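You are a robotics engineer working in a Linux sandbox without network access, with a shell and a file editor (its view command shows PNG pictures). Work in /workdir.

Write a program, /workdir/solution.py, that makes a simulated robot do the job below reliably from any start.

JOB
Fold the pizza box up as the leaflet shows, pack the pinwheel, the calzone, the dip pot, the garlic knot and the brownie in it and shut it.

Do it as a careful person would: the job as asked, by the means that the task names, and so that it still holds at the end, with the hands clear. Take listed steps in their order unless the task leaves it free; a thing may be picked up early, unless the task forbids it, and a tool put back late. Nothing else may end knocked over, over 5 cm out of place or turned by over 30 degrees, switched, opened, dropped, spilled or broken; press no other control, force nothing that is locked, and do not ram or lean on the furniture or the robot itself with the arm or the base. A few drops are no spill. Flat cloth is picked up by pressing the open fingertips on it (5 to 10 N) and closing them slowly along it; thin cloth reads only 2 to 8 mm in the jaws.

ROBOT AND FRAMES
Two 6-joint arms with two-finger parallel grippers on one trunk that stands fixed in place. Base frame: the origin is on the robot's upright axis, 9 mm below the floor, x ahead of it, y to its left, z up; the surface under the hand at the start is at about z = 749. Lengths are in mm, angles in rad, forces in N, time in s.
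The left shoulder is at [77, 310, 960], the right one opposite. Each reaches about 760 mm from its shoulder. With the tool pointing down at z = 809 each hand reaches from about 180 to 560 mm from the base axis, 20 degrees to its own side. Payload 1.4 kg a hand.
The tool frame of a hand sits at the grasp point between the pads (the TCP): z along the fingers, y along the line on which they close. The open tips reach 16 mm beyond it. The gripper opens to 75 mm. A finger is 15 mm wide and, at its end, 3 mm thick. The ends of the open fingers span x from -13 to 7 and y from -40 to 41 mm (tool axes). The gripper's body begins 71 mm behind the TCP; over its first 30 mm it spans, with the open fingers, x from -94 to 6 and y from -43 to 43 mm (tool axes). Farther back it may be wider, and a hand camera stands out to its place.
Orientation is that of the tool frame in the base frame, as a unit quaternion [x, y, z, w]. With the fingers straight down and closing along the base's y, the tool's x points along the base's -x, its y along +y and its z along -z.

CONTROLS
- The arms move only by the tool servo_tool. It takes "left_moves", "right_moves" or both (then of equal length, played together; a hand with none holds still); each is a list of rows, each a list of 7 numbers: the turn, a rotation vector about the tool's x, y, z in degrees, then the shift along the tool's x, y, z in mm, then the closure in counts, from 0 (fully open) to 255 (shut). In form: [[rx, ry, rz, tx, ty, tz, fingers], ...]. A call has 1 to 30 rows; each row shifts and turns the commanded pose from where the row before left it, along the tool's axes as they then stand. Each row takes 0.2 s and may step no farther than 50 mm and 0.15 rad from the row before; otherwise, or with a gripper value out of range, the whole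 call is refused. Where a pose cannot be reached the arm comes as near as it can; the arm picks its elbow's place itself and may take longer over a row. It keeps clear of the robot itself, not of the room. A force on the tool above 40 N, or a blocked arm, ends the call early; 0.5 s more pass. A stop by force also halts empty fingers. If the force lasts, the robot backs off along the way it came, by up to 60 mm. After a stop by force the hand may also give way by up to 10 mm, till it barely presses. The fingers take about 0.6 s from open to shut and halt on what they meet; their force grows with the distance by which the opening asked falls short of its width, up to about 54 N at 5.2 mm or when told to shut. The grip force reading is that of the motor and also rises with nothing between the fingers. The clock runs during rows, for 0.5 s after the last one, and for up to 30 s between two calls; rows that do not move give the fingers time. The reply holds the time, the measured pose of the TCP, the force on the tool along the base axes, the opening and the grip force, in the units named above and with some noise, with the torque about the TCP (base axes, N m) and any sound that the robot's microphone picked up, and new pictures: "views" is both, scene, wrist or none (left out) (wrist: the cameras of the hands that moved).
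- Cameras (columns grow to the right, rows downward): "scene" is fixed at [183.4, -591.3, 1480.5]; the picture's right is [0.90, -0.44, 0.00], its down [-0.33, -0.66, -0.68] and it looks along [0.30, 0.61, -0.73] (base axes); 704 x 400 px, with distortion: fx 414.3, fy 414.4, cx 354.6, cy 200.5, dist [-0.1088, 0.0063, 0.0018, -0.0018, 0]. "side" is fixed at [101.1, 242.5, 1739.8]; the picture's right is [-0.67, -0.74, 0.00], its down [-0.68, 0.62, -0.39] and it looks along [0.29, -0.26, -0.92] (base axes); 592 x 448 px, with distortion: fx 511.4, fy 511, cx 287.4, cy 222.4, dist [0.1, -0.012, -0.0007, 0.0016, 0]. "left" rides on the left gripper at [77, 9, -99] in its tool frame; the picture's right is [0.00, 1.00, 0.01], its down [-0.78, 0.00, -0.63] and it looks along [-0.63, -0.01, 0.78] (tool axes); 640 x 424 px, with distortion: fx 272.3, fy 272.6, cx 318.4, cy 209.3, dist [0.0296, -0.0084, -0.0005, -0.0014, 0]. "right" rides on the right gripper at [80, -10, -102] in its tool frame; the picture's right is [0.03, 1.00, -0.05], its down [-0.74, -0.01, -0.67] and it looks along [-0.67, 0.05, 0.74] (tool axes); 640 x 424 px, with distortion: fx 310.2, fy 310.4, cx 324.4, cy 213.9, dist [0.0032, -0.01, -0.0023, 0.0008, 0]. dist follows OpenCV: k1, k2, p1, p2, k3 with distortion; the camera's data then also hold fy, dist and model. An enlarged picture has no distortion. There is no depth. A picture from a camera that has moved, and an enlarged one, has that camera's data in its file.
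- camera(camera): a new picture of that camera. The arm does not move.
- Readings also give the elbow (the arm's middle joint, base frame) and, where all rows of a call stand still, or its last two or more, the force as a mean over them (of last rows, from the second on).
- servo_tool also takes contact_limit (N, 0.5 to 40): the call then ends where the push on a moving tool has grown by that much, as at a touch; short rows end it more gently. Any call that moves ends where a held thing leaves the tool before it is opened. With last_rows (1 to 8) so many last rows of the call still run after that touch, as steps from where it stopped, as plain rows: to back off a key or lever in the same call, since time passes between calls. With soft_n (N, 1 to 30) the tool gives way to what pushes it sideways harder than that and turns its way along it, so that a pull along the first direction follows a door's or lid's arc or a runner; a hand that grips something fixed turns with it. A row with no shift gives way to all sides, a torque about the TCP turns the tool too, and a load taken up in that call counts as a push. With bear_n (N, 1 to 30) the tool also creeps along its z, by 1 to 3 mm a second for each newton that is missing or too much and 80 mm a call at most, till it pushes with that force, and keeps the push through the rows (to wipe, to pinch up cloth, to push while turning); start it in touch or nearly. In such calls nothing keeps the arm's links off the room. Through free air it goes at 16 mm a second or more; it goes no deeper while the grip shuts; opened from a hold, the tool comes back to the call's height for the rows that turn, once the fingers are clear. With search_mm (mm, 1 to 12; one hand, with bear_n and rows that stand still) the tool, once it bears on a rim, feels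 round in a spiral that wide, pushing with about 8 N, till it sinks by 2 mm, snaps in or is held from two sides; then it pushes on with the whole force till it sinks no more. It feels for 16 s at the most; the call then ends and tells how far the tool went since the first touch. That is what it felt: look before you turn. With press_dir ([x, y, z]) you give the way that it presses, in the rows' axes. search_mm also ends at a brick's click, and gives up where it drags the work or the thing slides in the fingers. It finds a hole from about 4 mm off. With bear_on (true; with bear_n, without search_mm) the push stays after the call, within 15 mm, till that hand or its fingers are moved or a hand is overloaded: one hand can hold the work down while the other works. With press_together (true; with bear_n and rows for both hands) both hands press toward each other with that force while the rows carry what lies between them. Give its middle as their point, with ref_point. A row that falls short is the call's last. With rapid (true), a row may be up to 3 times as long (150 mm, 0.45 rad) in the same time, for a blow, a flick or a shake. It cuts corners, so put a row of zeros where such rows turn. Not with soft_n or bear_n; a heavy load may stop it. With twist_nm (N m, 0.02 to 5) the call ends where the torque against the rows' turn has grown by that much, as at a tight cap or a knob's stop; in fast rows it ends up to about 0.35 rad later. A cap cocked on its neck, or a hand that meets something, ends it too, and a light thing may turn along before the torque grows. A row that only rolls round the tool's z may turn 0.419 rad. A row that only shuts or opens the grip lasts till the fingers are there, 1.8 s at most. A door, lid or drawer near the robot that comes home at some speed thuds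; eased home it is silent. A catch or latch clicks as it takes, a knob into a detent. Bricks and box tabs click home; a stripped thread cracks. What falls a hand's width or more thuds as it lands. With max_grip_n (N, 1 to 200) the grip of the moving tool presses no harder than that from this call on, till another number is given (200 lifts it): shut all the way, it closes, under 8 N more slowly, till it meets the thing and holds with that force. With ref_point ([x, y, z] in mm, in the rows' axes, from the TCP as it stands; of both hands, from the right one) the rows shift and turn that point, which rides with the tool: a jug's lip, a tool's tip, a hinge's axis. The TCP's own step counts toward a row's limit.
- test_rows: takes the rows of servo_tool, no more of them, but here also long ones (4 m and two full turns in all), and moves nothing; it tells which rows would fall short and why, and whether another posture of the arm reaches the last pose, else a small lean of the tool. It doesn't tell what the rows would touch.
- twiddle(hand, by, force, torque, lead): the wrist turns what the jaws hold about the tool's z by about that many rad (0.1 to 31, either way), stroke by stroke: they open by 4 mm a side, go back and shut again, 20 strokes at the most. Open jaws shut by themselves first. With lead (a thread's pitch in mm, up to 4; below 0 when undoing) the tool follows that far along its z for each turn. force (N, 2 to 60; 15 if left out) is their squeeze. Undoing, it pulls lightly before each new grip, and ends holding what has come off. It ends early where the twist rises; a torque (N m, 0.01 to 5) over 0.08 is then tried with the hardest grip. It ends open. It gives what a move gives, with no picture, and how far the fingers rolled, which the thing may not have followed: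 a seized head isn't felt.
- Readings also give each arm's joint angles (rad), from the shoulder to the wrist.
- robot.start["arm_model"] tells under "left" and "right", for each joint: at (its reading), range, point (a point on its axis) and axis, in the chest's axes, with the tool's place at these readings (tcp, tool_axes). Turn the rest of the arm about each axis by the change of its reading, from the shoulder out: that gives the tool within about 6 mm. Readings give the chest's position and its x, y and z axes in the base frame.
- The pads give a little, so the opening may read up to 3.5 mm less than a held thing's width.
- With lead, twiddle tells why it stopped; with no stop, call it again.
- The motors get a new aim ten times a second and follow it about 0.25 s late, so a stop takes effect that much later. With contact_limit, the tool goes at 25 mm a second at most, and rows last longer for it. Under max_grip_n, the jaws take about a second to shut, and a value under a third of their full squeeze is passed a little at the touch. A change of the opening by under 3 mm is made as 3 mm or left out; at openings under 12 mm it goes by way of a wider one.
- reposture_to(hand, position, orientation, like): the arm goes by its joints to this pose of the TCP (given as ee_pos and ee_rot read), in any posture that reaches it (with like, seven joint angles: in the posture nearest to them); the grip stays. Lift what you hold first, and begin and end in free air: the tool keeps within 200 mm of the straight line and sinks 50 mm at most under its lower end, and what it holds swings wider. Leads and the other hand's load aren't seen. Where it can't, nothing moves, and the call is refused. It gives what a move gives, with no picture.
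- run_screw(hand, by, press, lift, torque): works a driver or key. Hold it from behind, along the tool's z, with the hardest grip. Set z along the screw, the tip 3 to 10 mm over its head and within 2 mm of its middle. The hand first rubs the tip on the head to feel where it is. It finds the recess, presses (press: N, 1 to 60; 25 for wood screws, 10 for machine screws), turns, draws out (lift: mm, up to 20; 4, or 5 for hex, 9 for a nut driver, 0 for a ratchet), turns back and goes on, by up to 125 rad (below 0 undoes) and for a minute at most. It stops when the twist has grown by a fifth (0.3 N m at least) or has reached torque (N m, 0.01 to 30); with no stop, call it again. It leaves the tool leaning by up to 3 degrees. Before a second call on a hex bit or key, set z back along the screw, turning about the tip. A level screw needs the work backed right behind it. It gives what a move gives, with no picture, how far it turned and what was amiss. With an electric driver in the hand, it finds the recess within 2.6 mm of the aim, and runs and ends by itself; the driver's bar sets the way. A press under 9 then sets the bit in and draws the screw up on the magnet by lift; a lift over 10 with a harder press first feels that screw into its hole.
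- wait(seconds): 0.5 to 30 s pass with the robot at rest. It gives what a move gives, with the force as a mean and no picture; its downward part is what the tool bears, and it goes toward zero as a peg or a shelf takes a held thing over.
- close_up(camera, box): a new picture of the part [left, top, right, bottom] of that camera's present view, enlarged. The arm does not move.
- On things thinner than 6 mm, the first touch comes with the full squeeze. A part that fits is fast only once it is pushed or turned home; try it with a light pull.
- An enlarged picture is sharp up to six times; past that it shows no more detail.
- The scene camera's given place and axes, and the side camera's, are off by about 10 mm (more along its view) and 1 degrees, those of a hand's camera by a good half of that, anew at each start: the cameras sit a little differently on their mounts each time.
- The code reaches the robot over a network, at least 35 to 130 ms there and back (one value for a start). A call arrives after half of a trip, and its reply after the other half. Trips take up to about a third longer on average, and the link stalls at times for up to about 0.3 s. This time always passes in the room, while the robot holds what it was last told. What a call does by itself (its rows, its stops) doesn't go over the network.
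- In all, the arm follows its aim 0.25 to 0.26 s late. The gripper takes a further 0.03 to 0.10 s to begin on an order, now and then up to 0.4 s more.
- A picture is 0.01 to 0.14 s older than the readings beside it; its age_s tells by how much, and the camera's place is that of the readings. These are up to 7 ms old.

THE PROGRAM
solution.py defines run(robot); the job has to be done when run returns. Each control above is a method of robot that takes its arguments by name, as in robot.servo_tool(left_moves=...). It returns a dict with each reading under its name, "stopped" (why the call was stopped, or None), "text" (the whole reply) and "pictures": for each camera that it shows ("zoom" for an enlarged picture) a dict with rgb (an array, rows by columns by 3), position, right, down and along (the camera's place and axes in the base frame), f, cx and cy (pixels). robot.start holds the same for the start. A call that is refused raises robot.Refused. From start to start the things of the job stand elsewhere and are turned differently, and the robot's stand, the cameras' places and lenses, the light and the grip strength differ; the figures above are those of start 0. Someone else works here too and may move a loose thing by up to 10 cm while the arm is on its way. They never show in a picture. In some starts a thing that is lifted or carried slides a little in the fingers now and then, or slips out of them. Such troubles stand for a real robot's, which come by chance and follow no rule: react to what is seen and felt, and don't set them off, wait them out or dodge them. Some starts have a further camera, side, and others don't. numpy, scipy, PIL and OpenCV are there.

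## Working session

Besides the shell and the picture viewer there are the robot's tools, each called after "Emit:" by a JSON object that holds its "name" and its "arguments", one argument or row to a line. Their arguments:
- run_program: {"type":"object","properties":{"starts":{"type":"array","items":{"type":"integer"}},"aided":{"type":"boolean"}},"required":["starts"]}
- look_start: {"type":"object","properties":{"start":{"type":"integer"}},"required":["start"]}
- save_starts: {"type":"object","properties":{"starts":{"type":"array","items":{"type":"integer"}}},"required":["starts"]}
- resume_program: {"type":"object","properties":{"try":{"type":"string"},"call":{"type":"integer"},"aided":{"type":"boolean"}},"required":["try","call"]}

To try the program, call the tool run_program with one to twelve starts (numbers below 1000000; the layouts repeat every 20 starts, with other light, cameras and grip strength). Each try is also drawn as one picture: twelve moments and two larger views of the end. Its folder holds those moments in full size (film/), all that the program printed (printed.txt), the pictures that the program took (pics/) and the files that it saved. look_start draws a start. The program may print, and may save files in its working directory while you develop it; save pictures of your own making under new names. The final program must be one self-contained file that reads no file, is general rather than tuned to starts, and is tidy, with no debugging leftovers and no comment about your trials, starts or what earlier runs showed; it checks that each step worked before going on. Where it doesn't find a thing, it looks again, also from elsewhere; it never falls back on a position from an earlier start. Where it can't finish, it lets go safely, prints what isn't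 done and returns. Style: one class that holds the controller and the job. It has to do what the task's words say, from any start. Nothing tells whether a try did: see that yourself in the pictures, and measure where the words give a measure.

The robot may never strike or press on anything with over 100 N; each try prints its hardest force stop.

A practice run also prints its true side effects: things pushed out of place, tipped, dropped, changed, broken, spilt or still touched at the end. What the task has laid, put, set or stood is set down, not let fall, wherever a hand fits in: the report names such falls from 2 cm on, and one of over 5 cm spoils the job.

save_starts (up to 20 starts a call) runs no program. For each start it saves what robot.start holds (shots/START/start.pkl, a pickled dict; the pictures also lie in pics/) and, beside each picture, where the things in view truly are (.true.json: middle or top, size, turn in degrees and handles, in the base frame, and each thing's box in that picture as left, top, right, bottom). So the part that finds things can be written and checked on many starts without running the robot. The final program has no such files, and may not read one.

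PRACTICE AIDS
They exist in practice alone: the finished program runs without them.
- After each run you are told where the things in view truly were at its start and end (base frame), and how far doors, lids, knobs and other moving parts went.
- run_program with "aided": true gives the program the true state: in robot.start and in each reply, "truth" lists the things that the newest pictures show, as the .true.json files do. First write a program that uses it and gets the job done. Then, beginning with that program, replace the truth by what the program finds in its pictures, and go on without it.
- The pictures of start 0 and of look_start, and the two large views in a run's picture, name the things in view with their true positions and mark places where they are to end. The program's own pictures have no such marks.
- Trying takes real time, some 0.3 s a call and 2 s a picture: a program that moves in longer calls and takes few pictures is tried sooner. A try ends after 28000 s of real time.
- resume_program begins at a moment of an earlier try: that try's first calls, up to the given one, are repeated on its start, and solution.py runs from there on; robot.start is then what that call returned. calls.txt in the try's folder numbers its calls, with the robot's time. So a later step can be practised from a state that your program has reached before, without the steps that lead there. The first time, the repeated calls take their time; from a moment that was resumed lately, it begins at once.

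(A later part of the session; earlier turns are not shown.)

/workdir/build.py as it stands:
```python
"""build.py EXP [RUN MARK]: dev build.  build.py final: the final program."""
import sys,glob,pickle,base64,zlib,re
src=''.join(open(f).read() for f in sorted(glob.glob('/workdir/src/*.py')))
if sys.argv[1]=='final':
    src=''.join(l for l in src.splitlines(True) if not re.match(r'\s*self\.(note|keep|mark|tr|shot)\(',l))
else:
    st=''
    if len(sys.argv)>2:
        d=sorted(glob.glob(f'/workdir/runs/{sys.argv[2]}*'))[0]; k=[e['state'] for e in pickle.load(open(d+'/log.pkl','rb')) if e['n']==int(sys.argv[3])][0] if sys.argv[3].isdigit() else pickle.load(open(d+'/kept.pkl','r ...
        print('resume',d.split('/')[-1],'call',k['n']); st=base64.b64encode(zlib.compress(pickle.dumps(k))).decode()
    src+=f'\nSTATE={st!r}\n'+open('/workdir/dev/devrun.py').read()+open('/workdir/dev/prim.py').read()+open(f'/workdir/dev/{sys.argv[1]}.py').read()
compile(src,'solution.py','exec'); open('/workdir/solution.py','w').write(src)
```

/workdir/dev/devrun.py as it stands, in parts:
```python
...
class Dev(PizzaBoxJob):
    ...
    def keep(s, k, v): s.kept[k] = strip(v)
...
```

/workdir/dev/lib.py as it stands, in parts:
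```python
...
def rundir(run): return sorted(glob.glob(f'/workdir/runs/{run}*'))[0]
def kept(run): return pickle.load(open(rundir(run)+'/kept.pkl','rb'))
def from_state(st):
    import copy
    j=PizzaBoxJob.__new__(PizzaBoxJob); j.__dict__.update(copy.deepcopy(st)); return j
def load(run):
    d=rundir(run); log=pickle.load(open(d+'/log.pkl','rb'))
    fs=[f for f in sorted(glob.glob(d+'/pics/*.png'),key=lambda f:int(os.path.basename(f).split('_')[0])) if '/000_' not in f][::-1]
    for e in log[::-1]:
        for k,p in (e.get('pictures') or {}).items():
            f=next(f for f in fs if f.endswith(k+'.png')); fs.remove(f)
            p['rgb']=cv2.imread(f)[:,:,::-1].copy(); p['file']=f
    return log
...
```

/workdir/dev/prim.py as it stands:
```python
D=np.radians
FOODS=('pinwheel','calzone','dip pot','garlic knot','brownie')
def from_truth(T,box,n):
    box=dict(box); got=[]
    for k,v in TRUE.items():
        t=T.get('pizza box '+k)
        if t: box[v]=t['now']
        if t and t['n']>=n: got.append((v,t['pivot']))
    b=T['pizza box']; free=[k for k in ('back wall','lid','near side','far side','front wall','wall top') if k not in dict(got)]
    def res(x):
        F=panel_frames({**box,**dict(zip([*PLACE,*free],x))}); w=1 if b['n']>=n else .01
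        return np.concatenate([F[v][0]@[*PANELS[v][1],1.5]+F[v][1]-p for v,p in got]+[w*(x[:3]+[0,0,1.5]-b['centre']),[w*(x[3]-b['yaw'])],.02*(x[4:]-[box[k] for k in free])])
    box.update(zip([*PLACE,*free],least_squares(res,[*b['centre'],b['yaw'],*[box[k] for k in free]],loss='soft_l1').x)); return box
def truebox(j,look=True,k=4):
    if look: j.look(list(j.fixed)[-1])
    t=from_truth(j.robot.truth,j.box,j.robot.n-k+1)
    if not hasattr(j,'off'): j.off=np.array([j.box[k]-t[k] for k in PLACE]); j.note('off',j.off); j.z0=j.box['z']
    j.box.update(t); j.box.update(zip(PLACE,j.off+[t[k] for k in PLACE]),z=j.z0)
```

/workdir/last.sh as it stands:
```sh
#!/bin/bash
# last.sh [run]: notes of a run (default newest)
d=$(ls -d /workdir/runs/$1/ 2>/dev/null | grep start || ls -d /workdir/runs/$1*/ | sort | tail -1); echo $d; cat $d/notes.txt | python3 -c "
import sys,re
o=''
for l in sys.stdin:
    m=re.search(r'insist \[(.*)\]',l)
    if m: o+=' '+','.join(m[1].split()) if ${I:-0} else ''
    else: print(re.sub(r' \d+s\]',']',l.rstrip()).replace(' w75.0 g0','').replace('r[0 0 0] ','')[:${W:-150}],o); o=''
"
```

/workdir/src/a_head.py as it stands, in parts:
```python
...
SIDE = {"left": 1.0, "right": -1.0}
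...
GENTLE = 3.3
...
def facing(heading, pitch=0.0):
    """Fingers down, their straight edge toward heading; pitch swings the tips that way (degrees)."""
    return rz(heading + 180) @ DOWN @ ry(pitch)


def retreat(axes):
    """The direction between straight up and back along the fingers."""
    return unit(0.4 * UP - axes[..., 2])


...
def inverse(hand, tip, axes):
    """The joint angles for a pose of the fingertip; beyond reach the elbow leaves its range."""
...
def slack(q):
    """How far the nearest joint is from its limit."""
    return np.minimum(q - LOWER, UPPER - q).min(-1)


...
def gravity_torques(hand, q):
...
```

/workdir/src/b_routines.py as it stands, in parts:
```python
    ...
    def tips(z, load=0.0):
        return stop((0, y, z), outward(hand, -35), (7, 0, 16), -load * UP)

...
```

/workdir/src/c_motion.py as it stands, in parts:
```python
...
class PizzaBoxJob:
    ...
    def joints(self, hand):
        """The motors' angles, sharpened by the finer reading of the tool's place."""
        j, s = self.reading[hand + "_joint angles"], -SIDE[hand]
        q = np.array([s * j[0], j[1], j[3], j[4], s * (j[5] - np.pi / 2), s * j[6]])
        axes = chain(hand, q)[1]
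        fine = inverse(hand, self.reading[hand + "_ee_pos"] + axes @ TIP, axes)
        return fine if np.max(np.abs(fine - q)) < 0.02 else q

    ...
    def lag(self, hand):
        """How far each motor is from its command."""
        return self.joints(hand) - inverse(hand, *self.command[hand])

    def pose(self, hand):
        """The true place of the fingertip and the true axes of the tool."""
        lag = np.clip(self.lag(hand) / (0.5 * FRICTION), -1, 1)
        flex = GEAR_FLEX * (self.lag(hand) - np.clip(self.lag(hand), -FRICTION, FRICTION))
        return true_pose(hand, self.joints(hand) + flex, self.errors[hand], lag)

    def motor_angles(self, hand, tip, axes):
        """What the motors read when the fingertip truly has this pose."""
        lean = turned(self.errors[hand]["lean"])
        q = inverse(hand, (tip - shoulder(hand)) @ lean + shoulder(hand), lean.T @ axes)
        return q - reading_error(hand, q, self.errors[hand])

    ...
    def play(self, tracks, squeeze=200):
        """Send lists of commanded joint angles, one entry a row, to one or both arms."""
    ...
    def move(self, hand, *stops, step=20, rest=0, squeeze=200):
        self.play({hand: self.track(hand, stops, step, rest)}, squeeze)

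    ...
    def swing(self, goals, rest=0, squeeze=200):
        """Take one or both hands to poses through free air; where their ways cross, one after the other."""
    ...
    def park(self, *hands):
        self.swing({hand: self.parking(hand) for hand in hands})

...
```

```bash
cd /workdir && cat src/f_tray.py; cat dev/pv.py
```

```text
    # ------------------------------------------------------------------ finding the food

    def with_colours(self, view):
        """The view with, for each piece, an image of how like it the colour is and one in which it stands out."""
        logs = np.log(cv2.GaussianBlur(np.float32(view["rgb"] / self.white[view["name"]]), (0, 0), 0.6) + np.float32(0.08))
        colour = logs @ np.float32([[1, 1, 0], [0, -1, 1], [0, 0, -1]])
        cues = {name: (np.exp(-np.sum(((colour - np.float32(usual)) / np.float32(spread)) ** 2, -1) / 2), colour @ np.float32(way))
                for name, (usual, spread, way) in COLOURS.items()}
        lines = cv2.morphologyEx(colour, cv2.MORPH_BLACKHAT, np.ones((9, 9)))
        ink = np.clip(np.minimum(12 * lines[..., 0], 40 * lines[..., 1]) - 0.6, 0, 1) * (colour[..., 1] < 0.03)
        paper = cv2.morphologyEx(cues["dip pot"][0], cv2.MORPH_CLOSE, np.ones((9, 9)))
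        cues["dip pot"] = (paper * np.minimum(5 * cv2.GaussianBlur(ink * paper, (0, 0), 5), 1), cues["dip pot"][1])
        return {**view, "cues": cues}

    def food_spots(self, views):
        """For each piece the few places on the table where a patch of its colour and size shows."""
        cell = 4.0
        grid = np.moveaxis(np.mgrid[170:760:cell, -600:600:cell, 0:1], 0, -1)[:, :, 0] + (self.box["z"] + 3.5) * UP
        sights = [self.in_sight(view, grid + 17 * UP) for view in views]
        spots = {}
        for name in FOOD:
            plan = sum(pick(view["cues"][name][0], pixels) * seen for view, (pixels, seen) in zip(views, sights))
            plan = plan / (sum(seen for _, seen in sights) + 0.7)
            patch = cv2.GaussianBlur(plan, (0, 0), 10 / cell)
            patch -= cv2.morphologyEx(patch, cv2.MORPH_OPEN, cv2.getStructuringElement(cv2.MORPH_ELLIPSE, (17, 17)))
            patch *= patch == cv2.dilate(patch, np.ones((11, 11)))
            spots[name] = grid.reshape(-1, 3)[np.argsort(-patch.ravel())[:12]]
        return spots

    def fit_piece(self, views, name, piece):
        """The place, turn and size near those of piece that match the views best; how well (0 to 1); how much shows."""
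        period = {"calzone": 360, "brownie": 90}.get(name, 0)
        crown = np.r_[ring(5, 19)[::2], ring(13, 17)]
        others = np.reshape([food_balls(other, known) for other, known in self.food.items()
                             if other != name and np.linalg.norm(known[:2] - piece[:2]) > 27], (-1, 4))

        def weights(view, points):
            hidden = behind_balls(view["position"], points.reshape(-1, 3), others).reshape(points.shape[:-1])
            steepness = np.clip(unit(view["position"] - piece[:3])[2] * 2.5 - 0.8, 0, 1)
            return (self.in_sight(view, points)[1] & ~hidden).all(0) * steepness / points.shape[1]

        sights = [(view, weights(view, food_borders(name, piece, view["position"])), tops)
                  for view in views if (tops := weights(view, piece[:3] + crown[None])).any()]
        amount = sum(tops.sum() for _, _, tops in sights)

        def match(piece, shifts):
            colour, contrast = np.zeros((2, len(shifts)))
            for view, pairs, tops in sights:
                like, stark = view["cues"][name]
                colour += pick(like, project(view, piece[:3] + crown + shifts[:, None])[0]) @ tops
                within, without = pick(stark, project(view, food_borders(name, piece, view["position"])[:, None] + shifts[:, None])[0])
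                contrast += np.tanh(3 * (within - without)) @ pairs
            contrast /= sum(pairs.sum() for _, pairs, _ in sights) + 0.1
            scores = np.maximum(contrast, 0) * np.sqrt(colour / (amount + 0.01)) - 2 * (piece[4] - 1) ** 2
            return scores.max(), piece + [*shifts[scores.argmax()], 0, 0]

        for shifts, turns, sizes in ((lattice(12, 3), np.arange(0, max(period, 1), 15), [0]),
                                     (lattice(3, 1), np.arange(-9, 10, 3) if period else [0], [0]),
                                     (lattice(1.5, 0.75), [0], [-0.06, -0.03, 0, 0.03, 0.06])):
            score, piece = max((match(piece + [0, 0, 0, *change], shifts) for change in product(turns, sizes)),
                               key=lambda fit: fit[0])
        return piece, score, amount

    def search_food(self, views):
        """Find the pieces of food; one whose last place does not show is taken to be still there."""
        views = [self.with_colours(view) for view in views]
        options = {}
        for name, spots in self.food_spots(views).items():
            last = self.food.get(name)
            options[name] = [(0.2, None)]
            if last is not None:
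                piece, score, amount = self.fit_piece(views, name, last)
                options[name].append(((score * amount + 0.12) / (amount + 0.3) + 0.05, piece if score * amount > 0.25 else last))
                spots = spots[np.linalg.norm(spots - last[:3], axis=1) > 10]
            for spot in spots:
                piece, score, amount = self.fit_piece(views, name, np.r_[spot, 0, 1])
                options[name].append((score * amount / (amount + 0.3), piece))

        def merit(choice):
            places = np.array([piece[:2] for _, piece in choice if piece is not None]).reshape(-1, 2)
            return sum(score for score, _ in choice) - np.sum(cdist(places, places) < 27) + len(places)

        best = max(product(*(sorted(some, key=lambda option: -option[0])[:4] for some in options.values())), key=merit)
        self.food = {name: piece for name, (_, piece) in zip(options, best) if piece is not None}
        self.keep("options", options)
"""pv.py RUN first last [names] [cols scale]: montage of the pictures of these calls"""
import pickle,glob,os,sys
sys.path.insert(0,'/workdir'); from mont import mont
d=sorted(glob.glob('/workdir/runs/'+sys.argv[1]+'*'))[0]; log=pickle.load(open(d+'/log.pkl','rb'))
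fs=[f for f in sorted(glob.glob(d+'/pics/*.png'),key=lambda f:int(os.path.basename(f).split('_')[0])) if '/000_' not in f][::-1]
out=[]
for e in log[::-1]:
    for k in (e.get('pictures') or {}):
        f=next(f for f in fs if f.endswith(k+'.png')); fs.remove(f)
        if int(sys.argv[2])<=e['n']<=int(sys.argv[3]) and (len(sys.argv)<5 or sys.argv[4]=='all' or k in sys.argv[4]): out.append(f)
print(len(out)); mont(out[::-1],'/tmp/m.png',int(sys.argv[5]) if len(sys.argv)>5 else 2,float(sys.argv[6]) if len(sys.argv)>6 else .7)
```

```bash
cd /workdir && cat > dev/gl.py <<'E'
exec(open('/workdir/dev/lib.py').read())
log=pickle.load(open(rundir(sys.argv[1])+'/log.pkl','rb')); hand=sys.argv[4]; j=None
for e in log:
    if e['state']: j=from_state(e['state'])
    if int(sys.argv[2])<=e['n']<=int(sys.argv[3]) and hand+'_ee_pos' in e:
        j.reading=e; print(e['n'],e['call'][:5],'%.1f'%e['clock'],'prevcmd',np.degrees(inverse(hand,*e['cmd'][hand])),'q',np.degrees(j.joints(hand)),np.round(e[hand+'_ee_pos'],1),e[hand+'_gripper_width'])
print(np.degrees(j.friction[hand]),np.degrees(j.bias[hand]),gravity_torques(hand,j.joints(hand)))
E
python3 dev/gl.py 073_start50 1262 1292 left; python3 dev/gl.py 073_start44 1090 1123 right;  W=130 I=1 ./last.sh 073_start40 | awk '/MARK fetch calzone/{p=1} /MARK fetch dip/{p=0} p' | grep "grip\|eased\|TROUBLE\|place\|!!"
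```

```text
1264 servo 1459.4 prevcmd [-27.35  67.18  43.55  46.34 -36.67 -50.82] q [-26.72  68.39  43.32  45.8  -35.43 -50.9 ] [606.5 101.7 799.8] 66.0
1266 servo 1460.6 prevcmd [-26.11  69.38  43.11  43.38 -34.35 -50.05] q [-24.83  70.32  41.88  42.79 -35.03 -49.81] [623.4 114.2 791.9] 66.0
1270 servo 1463.1 prevcmd [-24.69  71.85  40.99  41.55 -33.67 -49.04] q [-24.98  73.62  39.32  42.67 -34.1  -48.81] [623.5 110.1 772.5] 66.0
1272 servo 1464.2 prevcmd [-24.39  75.52  37.58  43.75 -32.99 -48.22] q [-23.79  76.33  35.98  42.85 -34.11 -48.72] [632.2 119.7 763.7] 66.0
1274 servo 1465.4 prevcmd [-23.34  78.23  34.4   43.89 -33.02 -47.8 ] q [-23.81  77.19  35.15  43.17 -33.89 -48.05] [631.3 119.6 759.1] 66.0
1276 servo 1466.5 prevcmd [-23.22  79.45  33.26  43.76 -32.92 -47.16] q [-23.46  77.98  34.76  42.46 -33.86 -47.58] [633.8 122.6 754.2] 66.0
1278 servo 1467.7 prevcmd [-22.92  80.6   32.16  42.13 -32.98 -47.02] q [-23.64  79.26  32.36  42.7  -34.   -47.77] [638.2 118.9 754.5] 66.0
1280 servo 1468.8 prevcmd [-22.97  80.96  31.42  42.21 -33.06 -48.38] q [-23.2   78.15  34.68  41.47 -33.87 -47.9 ] [638.  123.6 754.2] 66.0
1282 servo 1470.0 prevcmd [-22.82  76.56  34.72  42.05 -33.   -48.43] q [-23.55  77.87  33.81  42.24 -33.9  -47.96] [638.7 119.4 760.9] 66.0
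1284 servo 1476.5 prevcmd [-23.7   76.54  33.48  43.19 -33.07 -48.36] q [-23.59  77.77  31.64  43.22 -34.67 -48.  ] [644.6 118.6 773.9] 0.0
1286 servo 1477.7 prevcmd [-23.7   76.54  33.48  43.19 -33.07 -48.36] q [-24.01  80.72  22.37  50.25 -33.3  -47.62] [643.2 110.4 786. ] 0.0
1288 servo 1479.2 prevcmd [-23.65  83.22  19.85  52.81 -32.21 -47.  ] q [-23.39  82.9   19.96  53.1  -33.71 -47.51] [637.4 121.4 774.1] 0.0
1290 servo 1481.0 prevcmd [-22.99  84.86  17.74  54.91 -34.66 -47.12] q [-23.4   82.82  20.13  53.03 -33.71 -47.53] [637.3 121.3 774.1] 0.0
1292 servo 1483.1 prevcmd [-22.99  84.86  17.74  54.91 -34.66 -47.12] q [-25.78  67.21  39.41  48.91 -34.81 -50.25] [615.9 106.1 828.8] 0.0
[0.32 1.49 0.92 0.82 1.2  0.77] [ 0.04 -0.34 -0.09  0.08  0.04  0.09] [ 0.    5.78  5.13  0.3  -0.19  0.  ]
1091 servo 1208.7 prevcmd [ 20.48  67.35  35.    66.65 -26.54 -59.89] q [ 20.31  65.16  37.28  64.97 -25.59 -58.87] [555.1 -76.4 837.3] 66.6
1095 servo 1210.9 prevcmd [ 20.48  67.35  35.    66.65 -26.54 -59.89] q [ 20.92  67.6   35.89  63.64 -25.71 -58.49] [557.6 -68.7 822.6] 66.6
1097 servo 1211.9 prevcmd [ 21.17  68.98  35.09  61.85 -26.46 -57.77] q [ 21.42  67.69  38.37  59.41 -25.6  -57.99] [561.7 -62.1 811.8] 66.6
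1101 servo 1214.0 prevcmd [ 21.87  69.67  38.74  58.23 -24.79 -57.05] q [ 22.42  70.13  39.14  57.27 -25.19 -57.1 ] [556.  -54.9 786.3] 66.6
1103 servo 1215.1 prevcmd [ 22.68  72.22  38.87  56.63 -24.24 -56.15] q [ 22.49  72.22  38.9   57.17 -24.92 -56.76] [551.1 -57.  768.1] 66.6
1105 servo 1216.2 prevcmd [ 22.88  73.8   37.76  55.84 -24.01 -55.72] q [ 22.88  72.73  36.52  56.59 -24.81 -56.42] [560.3 -49.3 775.3] 66.6
1107 servo 1217.3 prevcmd [ 23.21  74.02  36.57  54.54 -24.02 -55.41] q [ 22.87  72.71  37.08  54.67 -24.81 -56.37] [565.3 -47.2 773.9] 66.6
1109 servo 1218.4 prevcmd [ 23.29  74.25  37.68  53.39 -24.1  -55.29] q [ 22.99  72.94  36.83  55.41 -24.79 -56.19] [562.2 -47.2 772.5] 66.6
1111 servo 1219.4 prevcmd [ 23.37  74.51  38.33  56.26 -24.18 -55.22] q [ 22.99  72.63  39.1   55.05 -24.79 -56.08] [554.6 -50.4 764.3] 66.6
1113 servo 1220.5 prevcmd [ 23.33  74.54  39.28  56.48 -24.28 -55.35] q [ 22.99  72.92  38.43  55.6  -24.8  -56.31] [554.7 -50.5 764.6] 66.6
1115 servo 1227.8 prevcmd [ 23.29  74.92  36.72  57.07 -24.37 -56.86] q [ 23.05  72.74  38.62  56.02 -24.67 -56.3 ] [552.7 -51.1 765. ] 42.8
1117 servo 1228.9 prevcmd [ 23.29  74.92  36.72  57.07 -24.37 -56.86] q [ 23.03  70.65  42.87  52.73 -24.78 -56.32] [552.9 -50.8 765.5] 42.8
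1119 servo 1230.0 prevcmd [ 23.2   68.71  44.22  51.41 -25.65 -56.98] q [ 23.    69.77  44.71  51.27 -24.91 -56.35] [552.9 -50.8 765.5] 42.5
1121 servo 1231.6 prevcmd [ 23.11  67.63  45.39  50.94 -25.96 -57.09] q [ 23.    69.83  44.6   51.32 -24.9  -56.35] [553.  -50.7 765.5] 42.5
1123 servo 1234.9 prevcmd [ 23.11  67.63  45.39  50.94 -25.96 -57.09] q [ 21.35  68.03  28.06  69.89 -25.48 -58.18] [559.  -64.4 853.8] 0.0
[0.22 1.51 1.04 1.25 0.94 0.93] [-0.04  0.06 -0.21 -0.11 -0.06  0.13] [ 0.    6.9   4.54 -0.24  0.27 -0.  ]
[1900] TROUBLE the calzone has been moved 
[1944] at grip calzone | bw=24  -1,-1,0 2,0,2 -1,1,-3 2,0,1
[1946]   gripped 39.5 44.5 3.60 [ 1.9 -0.6  0.1] 
[1952]   eased 39.5 3.80 [ 1.5 -0.6  3.7]  -1,0,-2 1,0,1
[1954] !! stopped in row 7 (left hand): the held thing left the tool; the commanded pose is now the measured one 
[1956] !! stopped in row 1 (left hand): the held thing left the tool; the commanded pose is now the measured one 
[1958] TROUBLE the calzone has slipped from the fingers 
[2000] at grip calzone |  -2,2,-1 3,2,3 0,-1,1 -4,2,-6 2,0,-3 1,1,-1
[2002]   gripped 40.6 45.8 3.60 [1.7 0.2 0. ] 
[2008]   eased 40.6 3.40 [ 3.8 -1.4  7.2]  2,-1,4 2,-2,4
[2012] !! stopped in row 27 (left hand): the held thing left the tool; the commanded pose is now the measured one 
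[2014] TROUBLE the calzone has slipped from the fingers 
[2091] at grip calzone | bw=11  1,0,4 -1,2,-2 1,-1,1 1,0,0 1,-1,2 1,-1,1
[2093]   gripped 39.5 45.8 3.50 [-0.2  0.  -2.9] 
[2097]   eased 39.5 3.10 [-0.1 -0.2 -1.8]  0,0,-2
[2115]   at place [-1.4  0.2  0.3] 39.9  -1,2,-1 0,-1,-3 -1,0,3 -1,-1,0 0,-2,1 -2,0,-3 -1,0,-2
```

```bash
cd /workdir && cat > dev/x11.py <<'E'
def glide2(self, hand, tips, axes, corrections, shares, gain, turnlead):
    for count, tip in enumerate([*tips, *tips[-1:] * corrections]):
        if count >= len(tips) and np.linalg.norm(self.pose(hand)[0] - tip) < 2:
            break
        goal = self.motor_angles(hand, tip, axes)
        lack = (goal - self.motor_angles(hand, *self.pose(hand)))*(gain if count>=len(tips) else 1)
        turning = (lack * (self.lag(hand) + self.bias[hand]) > 0) & (np.abs(lack) > 0.003)
        lead = np.where(turning, self.lead(hand, goal, turnlead * np.sign(lack)), -self.lag(hand))
        self.play({hand: [self.joints(hand) + lack * share + lead for share in shares]}, GENTLE)
        self.rec.append((self.joints(hand),inverse(hand,*self.command[hand]),self.pose(hand)[0]-tip))
    return count
def glide3(self, hand, tips, axes, corrections, shares, gain, turnlead):
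    self.move(hand,*[(t,axes) for t in tips[:-2]],step=4,rest=2)
    self.rec.append((self.joints(hand),inverse(hand,*self.command[hand]),self.pose(hand)[0]-tips[-3]))
    return 2+glide2(self,hand,tips[-2:],axes,corrections,shares,gain,turnlead)
def experiment(j):
    rng=np.random.default_rng(int(abs(j.reading['left_ee_pos'][0]*10))); out=[]
    V=[(glide2,3,(.5,1),1,.7),(glide2,3,(.5,1,1,1,1),1,.7),(glide2,3,(.2,.4,.6,.8,1,1,1),.8,.5),(glide3,3,(.33,.66,1,1,1),.8,.5)]
    for hand in SIDE:
        j.park(*SIDE)
        for k in range(3):
            while True:
                tip=rng.uniform([480,-150,830],[600,150,835]); axes=facing(rng.uniform(80,280),rng.uniform(-45,-18)); q=inverse(hand,tip,axes)
                if .55<q[2]<.9 and slack(q)>.1 and slack(inverse(hand,tip+75*retreat(axes),axes))>.05 and tip[0]<540: break
            for vi,(f,*v) in enumerate(V):
                j.swing({hand:(tip+40*retreat(axes),axes)},rest=2); j.rec=[]
                n=f(j,hand,[tip+d*retreat(axes) for d in (22,10,4,0)],axes,*v)
                j.move(hand,rest=9); out.append((vi,n,j.pose(hand)[0]-tip,j.rec))
    j.keep('out',out)
E
python3 build.py x11
```

```text
(no output)
```

Emit:
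{"name": "run_program", "arguments": {
  "starts": [44,50,40,41],
  "aided": true
}}

```text
start 44: the program ran to its end; ended at 367 s after 392 calls; force stops 0; side effects: none; picture: runs/074_start44/film.png
truly, at the start (base frame, mm): pizza box middle [344.0, -75.0, 744.0], turned 3.0 degrees; pinwheel middle [575.0, 39.0, 755.0], turned 5.0 degrees; pizza box inside top [344.0, -73.0, 745.0], turned 3.0 degrees; calzone middle [559.0, -47.0, 757.0], turned -98.0 degrees; dip pot middle [587.0, -143.0, 757.0], turned -87.0 degrees; garlic knot middle [561.0, -227.0, 758.0], turned -171.0 degrees; brownie middle [565.0, -312.0, 758.0], turned -118.0 degrees; pizza box wall top middle [352.0, -231.0, 744.0], turned to -0.0 degrees (shut 90.0, open 0.0); pizza box inner wall middle [354.0, -259.0, 744.0], turned to 0.0 degrees (shut 90.0, open 0.0); pizza box front wall middle [351.0, -202.0, 744.0], turned to -0.0 degrees (shut 90.0, open 0.0); pizza box left back ear middle [216.0, 46.0, 744.0], turned to 0.0 degrees (shut 90.0, open 0.0); pizza box back wall middle [338.0, 53.0, 744.0], turned to -0.0 degrees (shut 90.0, open 0.0); pizza box left front ear middle [229.0, -208.0, 744.0], turned to -0.0 degrees (shut 90.0, open 0.0); pizza box left side middle [222.0, -81.0, 744.0], turned to 0.0 degrees (shut 90.0, open 0.0); pizza box left lid wing middle [219.0, 172.0, 744.0], turned to 0.0 degrees (shut 90.0, open 0.0); pizza box lid middle [331.0, 174.0, 744.0], turned to -0.0 degrees (shut 90.0, open 0.0)
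truly, at the end (base frame, mm): pizza box middle [344.0, -75.0, 744.0], turned 3.0 degrees; pinwheel middle [575.0, 39.0, 755.0], turned 5.0 degrees; pizza box inside top [344.0, -73.0, 745.0], turned 3.0 degrees; calzone middle [559.0, -47.0, 757.0], turned -98.0 degrees; dip pot middle [587.0, -143.0, 757.0], turned -87.0 degrees; garlic knot middle [561.0, -227.0, 758.0], turned -171.0 degrees; brownie middle [565.0, -312.0, 758.0], turned -118.0 degrees; pizza box right back ear middle [460.0, 58.0, 744.0], turned to 0.0 degrees (shut 90.0, open 0.0); pizza box right lid wing middle [443.0, 184.0, 744.0], turned to 0.0 degrees (shut 90.0, open 0.0); pizza box right side middle [466.0, -68.0, 744.0], turned to 0.0 degrees (shut 90.0, open 0.0); pizza box back wall middle [338.0, 53.0, 744.0], turned to -0.0 degrees (shut 90.0, open 0.0); pizza box lid middle [331.0, 174.0, 744.0], turned to -0.0 degrees (shut 90.0, open 0.0); baking tray middle [575.0, -134.0, 746.0], turned -93.0 degrees; pizza box lid flap middle [325.0, 292.0, 744.0], turned to 0.0 degrees (shut 90.0, open 0.0); pizza box right front ear middle [473.0, -196.0, 744.0], turned to -0.0 degrees (shut 90.0, open 0.0); pizza box left lid wing middle [219.0, 172.0, 744.0], turned to 0.0 degrees (shut 90.0, open 0.0)
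truly, parts that move: pizza box wall top turns from 90 (shut) to 0 (open) degrees: -0 at the start, -0 to -0 on the way, -0 at the end; pizza box inner wall turns from 90 (shut) to 0 (open) degrees: 0 at the start, 0 to 0 on the way, 0 at the end; pizza box front wall turns from 90 (shut) to 0 (open) degrees: -0 at the start, -0 to -0 on the way, -0 at the end; pizza box left back ear turns from 90 (shut) to 0 (open) degrees: 0 at the start, 0 to 0 on the way, 0 at the end; pizza box back wall turns from 90 (shut) to 0 (open) degrees: -0 at the start, -0 to -0 on the way, -0 at the end; pizza box left front ear turns from 90 (shut) to 0 (open) degrees: -0 at the start, -0 to -0 on the way, -0 at the end; pizza box left side turns from 90 (shut) to 0 (open) degrees: 0 at the start, 0 to 0 on the way, 0 at the end; pizza box left lid wing turns from 90 (shut) to 0 (open) degrees: 0 at the start, 0 to 0 on the way, 0 at the end

start 50: the program ran to its end; ended at 374 s after 386 calls; force stops 0; side effects: none; picture: runs/074_start50/film.png
truly, at the start (base frame, mm): pizza box middle [437.0, -101.0, 738.0], turned 6.0 degrees; pinwheel middle [641.0, 40.0, 749.0], turned 118.0 degrees; pizza box inside top [437.0, -99.0, 739.0], turned 6.0 degrees; calzone middle [637.0, 119.0, 751.0], turned -124.0 degrees; dip pot middle [636.0, -41.0, 751.0], turned 35.0 degrees; garlic knot middle [662.0, -129.0, 751.0], turned 130.0 degrees; brownie middle [594.0, 212.0, 750.0], turned -63.0 degrees; pizza box left front ear middle [330.0, -241.0, 738.0], turned to -0.0 degrees (shut 90.0, open 0.0); pizza box left side middle [315.0, -115.0, 738.0], turned to 0.0 degrees (shut 90.0, open 0.0); pizza box front wall middle [451.0, -228.0, 738.0], turned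 to -0.0 degrees (shut 90.0, open 0.0); pizza box wall top middle [454.0, -256.0, 738.0], turned to -0.0 degrees (shut 90.0, open 0.0); pizza box inner wall middle [457.0, -285.0, 738.0], turned to 0.0 degrees (shut 90.0, open 0.0); pizza box left back ear middle [302.0, 11.0, 738.0], turned to 0.0 degrees (shut 90.0, open 0.0); pizza box right front ear middle [572.0, -214.0, 738.0], turned to -0.0 degrees (shut 90.0, open 0.0); pizza box back wall middle [423.0, 25.0, 738.0], turned to -0.0 degrees (shut 90.0, open 0.0); pizza box right side middle [558.0, -88.0, 738.0], turned to 0.0 degrees (shut 90.0, open 0.0)
truly, at the end (base frame, mm): pizza box middle [437.0, -101.0, 738.0], turned 6.0 degrees; pinwheel middle [641.0, 40.0, 749.0], turned 118.0 degrees; pizza box inside top [437.0, -99.0, 739.0], turned 6.0 degrees; calzone middle [637.0, 119.0, 751.0], turned -124.0 degrees; dip pot middle [636.0, -41.0, 751.0], turned 35.0 degrees; garlic knot middle [662.0, -129.0, 751.0], turned 130.0 degrees; brownie middle [594.0, 212.0, 750.0], turned -63.0 degrees; pizza box right lid wing middle [520.0, 163.0, 738.0], turned to 0.0 degrees (shut 90.0, open 0.0); pizza box lid middle [409.0, 147.0, 738.0], turned to 0.0 degrees (shut 90.0, open 0.0); pizza box right back ear middle [544.0, 38.0, 738.0], turned to 0.0 degrees (shut 90.0, open 0.0); pizza box back wall middle [423.0, 25.0, 738.0], turned to -0.0 degrees (shut 90.0, open 0.0); pizza box lid flap middle [396.0, 263.0, 738.0], turned to 0.0 degrees (shut 90.0, open 0.0); baking tray middle [636.0, 55.0, 740.0], turned -82.0 degrees; pizza box left lid wing middle [297.0, 138.0, 738.0], turned to 0.0 degrees (shut 90.0, open 0.0); pizza box left back ear middle [302.0, 11.0, 738.0], turned to 0.0 degrees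 (shut 90.0, open 0.0); pizza box right side middle [558.0, -88.0, 738.0], turned to 0.0 degrees (shut 90.0, open 0.0)
truly, parts that move: pizza box left front ear turns from 90 (shut) to 0 (open) degrees: -0 at the start, -0 to -0 on the way, -0 at the end; pizza box left side turns from 90 (shut) to 0 (open) degrees: 0 at the start, 0 to 0 on the way, 0 at the end; pizza box front wall turns from 90 (shut) to 0 (open) degrees: -0 at the start, -0 to -0 on the way, -0 at the end; pizza box wall top turns from 90 (shut) to 0 (open) degrees: -0 at the start, -0 to -0 on the way, -0 at the end; pizza box inner wall turns from 90 (shut) to 0 (open) degrees: 0 at the start, 0 to 0 on the way, 0 at the end; pizza box left back ear turns from 90 (shut) to 0 (open) degrees: 0 at the start, 0 to 0 on the way, 0 at the end; pizza box right front ear turns from 90 (shut) to 0 (open) degrees: -0 at the start, -0 to -0 on the way, -0 at the end; pizza box back wall turns from 90 (shut) to 0 (open) degrees: -0 at the start, -0 to -0 on the way, -0 at the end

start 40: the program ran to its end; ended at 354 s after 358 calls; force stops 0; side effects: none; picture: runs/074_start40/film.png
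truly, at the start (base frame, mm): pizza box middle [368.0, -115.0, 750.0], turned 14.0 degrees; pinwheel middle [584.0, 22.0, 762.0], turned -78.0 degrees; pizza box inside top [367.0, -113.0, 752.0], turned 14.0 degrees; calzone middle [562.0, 102.0, 765.0], turned -93.0 degrees; dip pot middle [540.0, 186.0, 763.0], turned 161.0 degrees; garlic knot middle [577.0, -154.0, 764.0], turned -28.0 degrees; brownie middle [578.0, -53.0, 764.0], turned 168.0 degrees; pizza box left side middle [249.0, -145.0, 750.0], turned to 0.0 degrees (shut 90.0, open 0.0); pizza box back wall middle [336.0, 9.0, 750.0], turned to -0.0 degrees (shut 90.0, open 0.0); pizza box left back ear middle [218.0, -22.0, 750.0], turned to 0.0 degrees (shut 90.0, open 0.0); pizza box front wall middle [400.0, -238.0, 750.0], turned to -0.0 degrees (shut 90.0, open 0.0); pizza box left front ear middle [281.0, -269.0, 750.0], turned to -0.0 degrees (shut 90.0, open 0.0); pizza box left lid wing middle [196.0, 102.0, 750.0], turned to 0.0 degrees (shut 90.0, open 0.0); pizza box lid middle [305.0, 127.0, 750.0], turned to 0.0 degrees (shut 90.0, open 0.0); pizza box wall top middle [407.0, -266.0, 750.0], turned to -0.0 degrees (shut 90.0, open 0.0); pizza box right side middle [486.0, -84.0, 750.0], turned to 0.0 degrees (shut 90.0, open 0.0)
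truly, at the end (base frame, mm): pizza box middle [368.0, -115.0, 750.0], turned 14.0 degrees; pinwheel middle [584.0, 22.0, 762.0], turned -78.0 degrees; pizza box inside top [367.0, -113.0, 752.0], turned 14.0 degrees; calzone middle [562.0, 102.0, 765.0], turned -93.0 degrees; dip pot middle [540.0, 186.0, 763.0], turned 161.0 degrees; garlic knot middle [577.0, -154.0, 764.0], turned -28.0 degrees; brownie middle [578.0, -53.0, 764.0], turned 168.0 degrees; pizza box right back ear middle [454.0, 39.0, 750.0], turned to 0.0 degrees (shut 90.0, open 0.0); baking tray middle [574.0, 11.0, 753.0], turned -83.0 degrees; pizza box right side middle [486.0, -84.0, 750.0], turned to 0.0 degrees (shut 90.0, open 0.0); pizza box right lid wing middle [413.0, 158.0, 750.0], turned to 0.0 degrees (shut 90.0, open 0.0); pizza box back wall middle [336.0, 9.0, 750.0], turned to -0.0 degrees (shut 90.0, open 0.0); pizza box lid middle [305.0, 127.0, 750.0], turned to 0.0 degrees (shut 90.0, open 0.0); box leaflet middle [781.0, 42.0, 881.0], turned -83.0 degrees; pizza box right front ear middle [518.0, -208.0, 750.0], turned to -0.0 degrees (shut 90.0, open 0.0); pizza box front wall middle [400.0, -238.0, 750.0], turned to -0.0 degrees (shut 90.0, open 0.0)
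truly, parts that move: pizza box left side turns from 90 (shut) to 0 (open) degrees: 0 at the start, 0 to 0 on the way, 0 at the end; pizza box back wall turns from 90 (shut) to 0 (open) degrees: -0 at the start, -0 to -0 on the way, -0 at the end; pizza box left back ear turns from 90 (shut) to 0 (open) degrees: 0 at the start, 0 to 0 on the way, 0 at the end; pizza box front wall turns from 90 (shut) to 0 (open) degrees: -0 at the start, -0 to -0 on the way, -0 at the end; pizza box left front ear turns from 90 (shut) to 0 (open) degrees: -0 at the start, -0 to -0 on the way, -0 at the end; pizza box left lid wing turns from 90 (shut) to 0 (open) degrees: 0 at the start, 0 to 0 on the way, 0 at the end; pizza box lid turns from 90 (shut) to 0 (open) degrees: 0 at the start, 0 to 0 on the way, 0 at the end; pizza box wall top turns from 90 (shut) to 0 (open) degrees: -0 at the start, -0 to -0 on the way, -0 at the end

start 41: the program ran to its end; ended at 342 s after 372 calls; force stops 0; side effects: none; picture: runs/074_start41/film.png
truly, at the start (base frame, mm): pizza box middle [339.0, -169.0, 741.0], turned 5.0 degrees; pinwheel middle [559.0, -52.0, 753.0], turned 37.0 degrees; pizza box inside top [338.0, -168.0, 742.0], turned 5.0 degrees; calzone middle [573.0, 32.0, 755.0], turned -120.0 degrees; dip pot middle [563.0, 113.0, 754.0], turned 114.0 degrees; garlic knot middle [559.0, -190.0, 754.0], turned 51.0 degrees; brownie middle [584.0, -114.0, 753.0], turned -158.0 degrees; pizza box left side middle [217.0, -179.0, 741.0], turned to 0.0 degrees (shut 90.0, open 0.0); pizza box left front ear middle [227.0, -306.0, 741.0], turned to -0.0 degrees (shut 90.0, open 0.0); pizza box front wall middle [349.0, -296.0, 741.0], turned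 to -0.0 degrees (shut 90.0, open 0.0); pizza box lid flap middle [308.0, 196.0, 741.0], turned to 0.0 degrees (shut 90.0, open 0.0); pizza box left back ear middle [207.0, -53.0, 741.0], turned to 0.0 degrees (shut 90.0, open 0.0); pizza box back wall middle [328.0, -42.0, 741.0], turned to -0.0 degrees (shut 90.0, open 0.0); pizza box wall top middle [351.0, -325.0, 741.0], turned to -0.0 degrees (shut 90.0, open 0.0); pizza box inner wall middle [354.0, -353.0, 741.0], turned to 0.0 degrees (shut 90.0, open 0.0); pizza box right side middle [460.0, -159.0, 741.0], turned to 0.0 degrees (shut 90.0, open 0.0)
truly, at the end (base frame, mm): pizza box middle [339.0, -169.0, 741.0], turned 5.0 degrees; pinwheel middle [559.0, -52.0, 753.0], turned 37.0 degrees; pizza box inside top [338.0, -168.0, 742.0], turned 5.0 degrees; calzone middle [573.0, 32.0, 755.0], turned -120.0 degrees; dip pot middle [563.0, 113.0, 754.0], turned 114.0 degrees; garlic knot middle [559.0, -190.0, 754.0], turned 51.0 degrees; brownie middle [584.0, -114.0, 753.0], turned -158.0 degrees; pizza box right lid wing middle [430.0, 92.0, 741.0], turned to 0.0 degrees (shut 90.0, open 0.0); pizza box lid middle [318.0, 79.0, 741.0], turned to 0.0 degrees (shut 90.0, open 0.0); pizza box right back ear middle [450.0, -33.0, 741.0], turned to 0.0 degrees (shut 90.0, open 0.0); pizza box lid flap middle [308.0, 196.0, 741.0], turned to 0.0 degrees (shut 90.0, open 0.0); baking tray middle [563.0, -43.0, 743.0], turned -85.0 degrees; pizza box back wall middle [328.0, -42.0, 741.0], turned to -0.0 degrees (shut 90.0, open 0.0); box leaflet middle [725.0, -14.0, 872.0], turned -85.0 degrees; pizza box left lid wing middle [206.0, 73.0, 741.0], turned to 0.0 degrees (shut 90.0, open 0.0); pizza box right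 side middle [460.0, -159.0, 741.0], turned to 0.0 degrees (shut 90.0, open 0.0)
truly, parts that move: pizza box left side turns from 90 (shut) to 0 (open) degrees: 0 at the start, 0 to 0 on the way, 0 at the end; pizza box left front ear turns from 90 (shut) to 0 (open) degrees: -0 at the start, -0 to -0 on the way, -0 at the end; pizza box front wall turns from 90 (shut) to 0 (open) degrees: -0 at the start, -0 to -0 on the way, -0 at the end; pizza box lid flap turns from 90 (shut) to 0 (open) degrees: 0 at the start, 0 to 0 on the way, 0 at the end; pizza box left back ear turns from 90 (shut) to 0 (open) degrees: 0 at the start, 0 to 0 on the way, 0 at the end; pizza box back wall turns from 90 (shut) to 0 (open) degrees: -0 at the start, -0 to -0 on the way, -0 at the end; pizza box wall top turns from 90 (shut) to 0 (open) degrees: -0 at the start, -0 to -0 on the way, -0 at the end; pizza box inner wall turns from 90 (shut) to 0 (open) degrees: 0 at the start, 0 to 0 on the way, 0 at the end
```

```bash
cd /workdir && cat > /tmp/a.py <<'E'
exec(open('/workdir/dev/lib.py').read())
out=sum((pickle.load(open(f,'rb'))['out'] for f in glob.glob('runs/074*/kept.pkl')),[])
for v in range(4):
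    o=[x for x in out if x[0]==v]; e=np.array([x[2] for x in o]); d=np.array([x[2]-x[3][-1][2] for x in o]); allm=np.array([np.linalg.norm(r[2]) for x in o for r in x[3][1:]]); low=[min(r[2][2] for r in x[3][2:]) for x in o]
    print(v,'n',np.mean([x[1] for x in o]).round(1),'final',np.percentile(np.linalg.norm(e,axis=1),[50,90,100]),'drift',np.percentile(np.linalg.norm(d,axis=1),[50,90,100]),'way',np.percentile(allm,[50,90,100]),'low',np.percentile(low,[0,10,50]))
    S=[]
    for x in o:
        r=x[3]
        for a,b in zip(r,r[1:]): S.append((np.degrees(b[0]-a[0]),np.degrees(b[1]-a[0]),np.degrees(b[1]-b[0])))
    S=np.array(S)
    if v in (1,2):
      for k in (1,2,3):
        i=np.argsort(S[:,1,k]); print('  j',k,' '.join('%.1f>%.1f±%.1f'%(c[:,1].mean(),c[:,0].mean(),c[:,0].std()) for c in np.array_split(S[i,:,k],12)))
E
python3 /tmp/a.py
```

```text
0 n 5.2 final [ 1.89  8.33 11.93] drift [0.16 0.87 2.2 ] way [ 3.42  9.18 17.94] low [-15.46  -9.19  -4.66]
1 n 5.5 final [ 1.99  5.57 10.63] drift [0.   0.03 0.31] way [ 3.46  8.22 14.54] low [-11.12  -8.97  -4.71]
  j 1 -2.5>-0.3±0.3 -1.6>-0.1±0.2 -1.4>-0.0±0.2 0.3>0.2±0.2 1.7>0.1±0.3 2.0>0.3±0.3 2.3>0.6±0.4 2.5>0.7±0.4 2.9>1.2±0.5 3.2>1.3±0.3 3.6>1.8±0.4 5.1>3.1±0.7
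  j 2 -5.1>-3.2±1.5 -2.5>-1.5±0.5 -2.2>-0.6±0.6 -1.8>-0.8±0.8 -1.5>-0.5±0.4 -1.1>-0.5±0.9 -0.9>-0.1±0.3 -0.1>-0.0±0.4 0.8>0.5±0.5 1.2>0.7±0.6 2.0>1.0±0.6 3.0>1.8±1.2
  j 3 -3.8>-2.6±0.7 -2.8>-1.5±0.6 -2.2>-1.0±0.5 -1.9>-0.6±0.4 -1.6>-0.6±0.4 -1.3>-0.2±0.3 -1.1>-0.3±0.2 -0.6>0.0±0.3 0.8>0.1±0.2 1.1>0.3±0.4 1.3>0.4±0.4 1.8>0.7±0.4
2 n 5.2 final [1.7  6.18 9.78] drift [0.   0.07 0.33] way [ 3.5   7.4  13.23] low [-12.7   -8.37  -2.87]
  j 1 -1.8>-0.0±0.3 -1.3>-0.1±0.2 -0.8>-0.1±0.2 1.4>0.1±0.3 1.7>0.4±0.2 2.0>0.4±0.2 2.3>0.8±0.3 2.6>0.9±0.3 2.9>1.0±0.4 3.4>1.5±0.3 4.1>2.2±0.5 5.5>3.6±0.7
  j 2 -4.9>-3.1±1.2 -2.7>-1.0±0.5 -2.0>-0.9±0.6 -1.6>-0.8±0.9 -1.3>-0.5±0.4 -1.0>-0.6±0.5 -0.8>-0.3±0.6 -0.4>-0.2±0.6 0.7>0.7±0.5 1.1>0.7±0.7 1.6>1.2±0.5 3.0>1.9±1.0
  j 3 -4.5>-3.2±0.9 -3.2>-1.6±0.6 -2.5>-1.4±0.4 -2.0>-0.6±0.3 -1.8>-0.6±0.5 -1.2>-0.3±0.4 -0.9>-0.4±0.2 -0.5>-0.1±0.2 0.6>0.2±0.4 1.0>0.4±0.4 1.2>0.1±0.4 1.7>0.6±0.3
3 n 5.7 final [ 4.15 10.9  14.19] drift [0.   0.11 0.2 ] way [ 4.04  7.15 14.19] low [-13.36 -10.24  -5.33]
```

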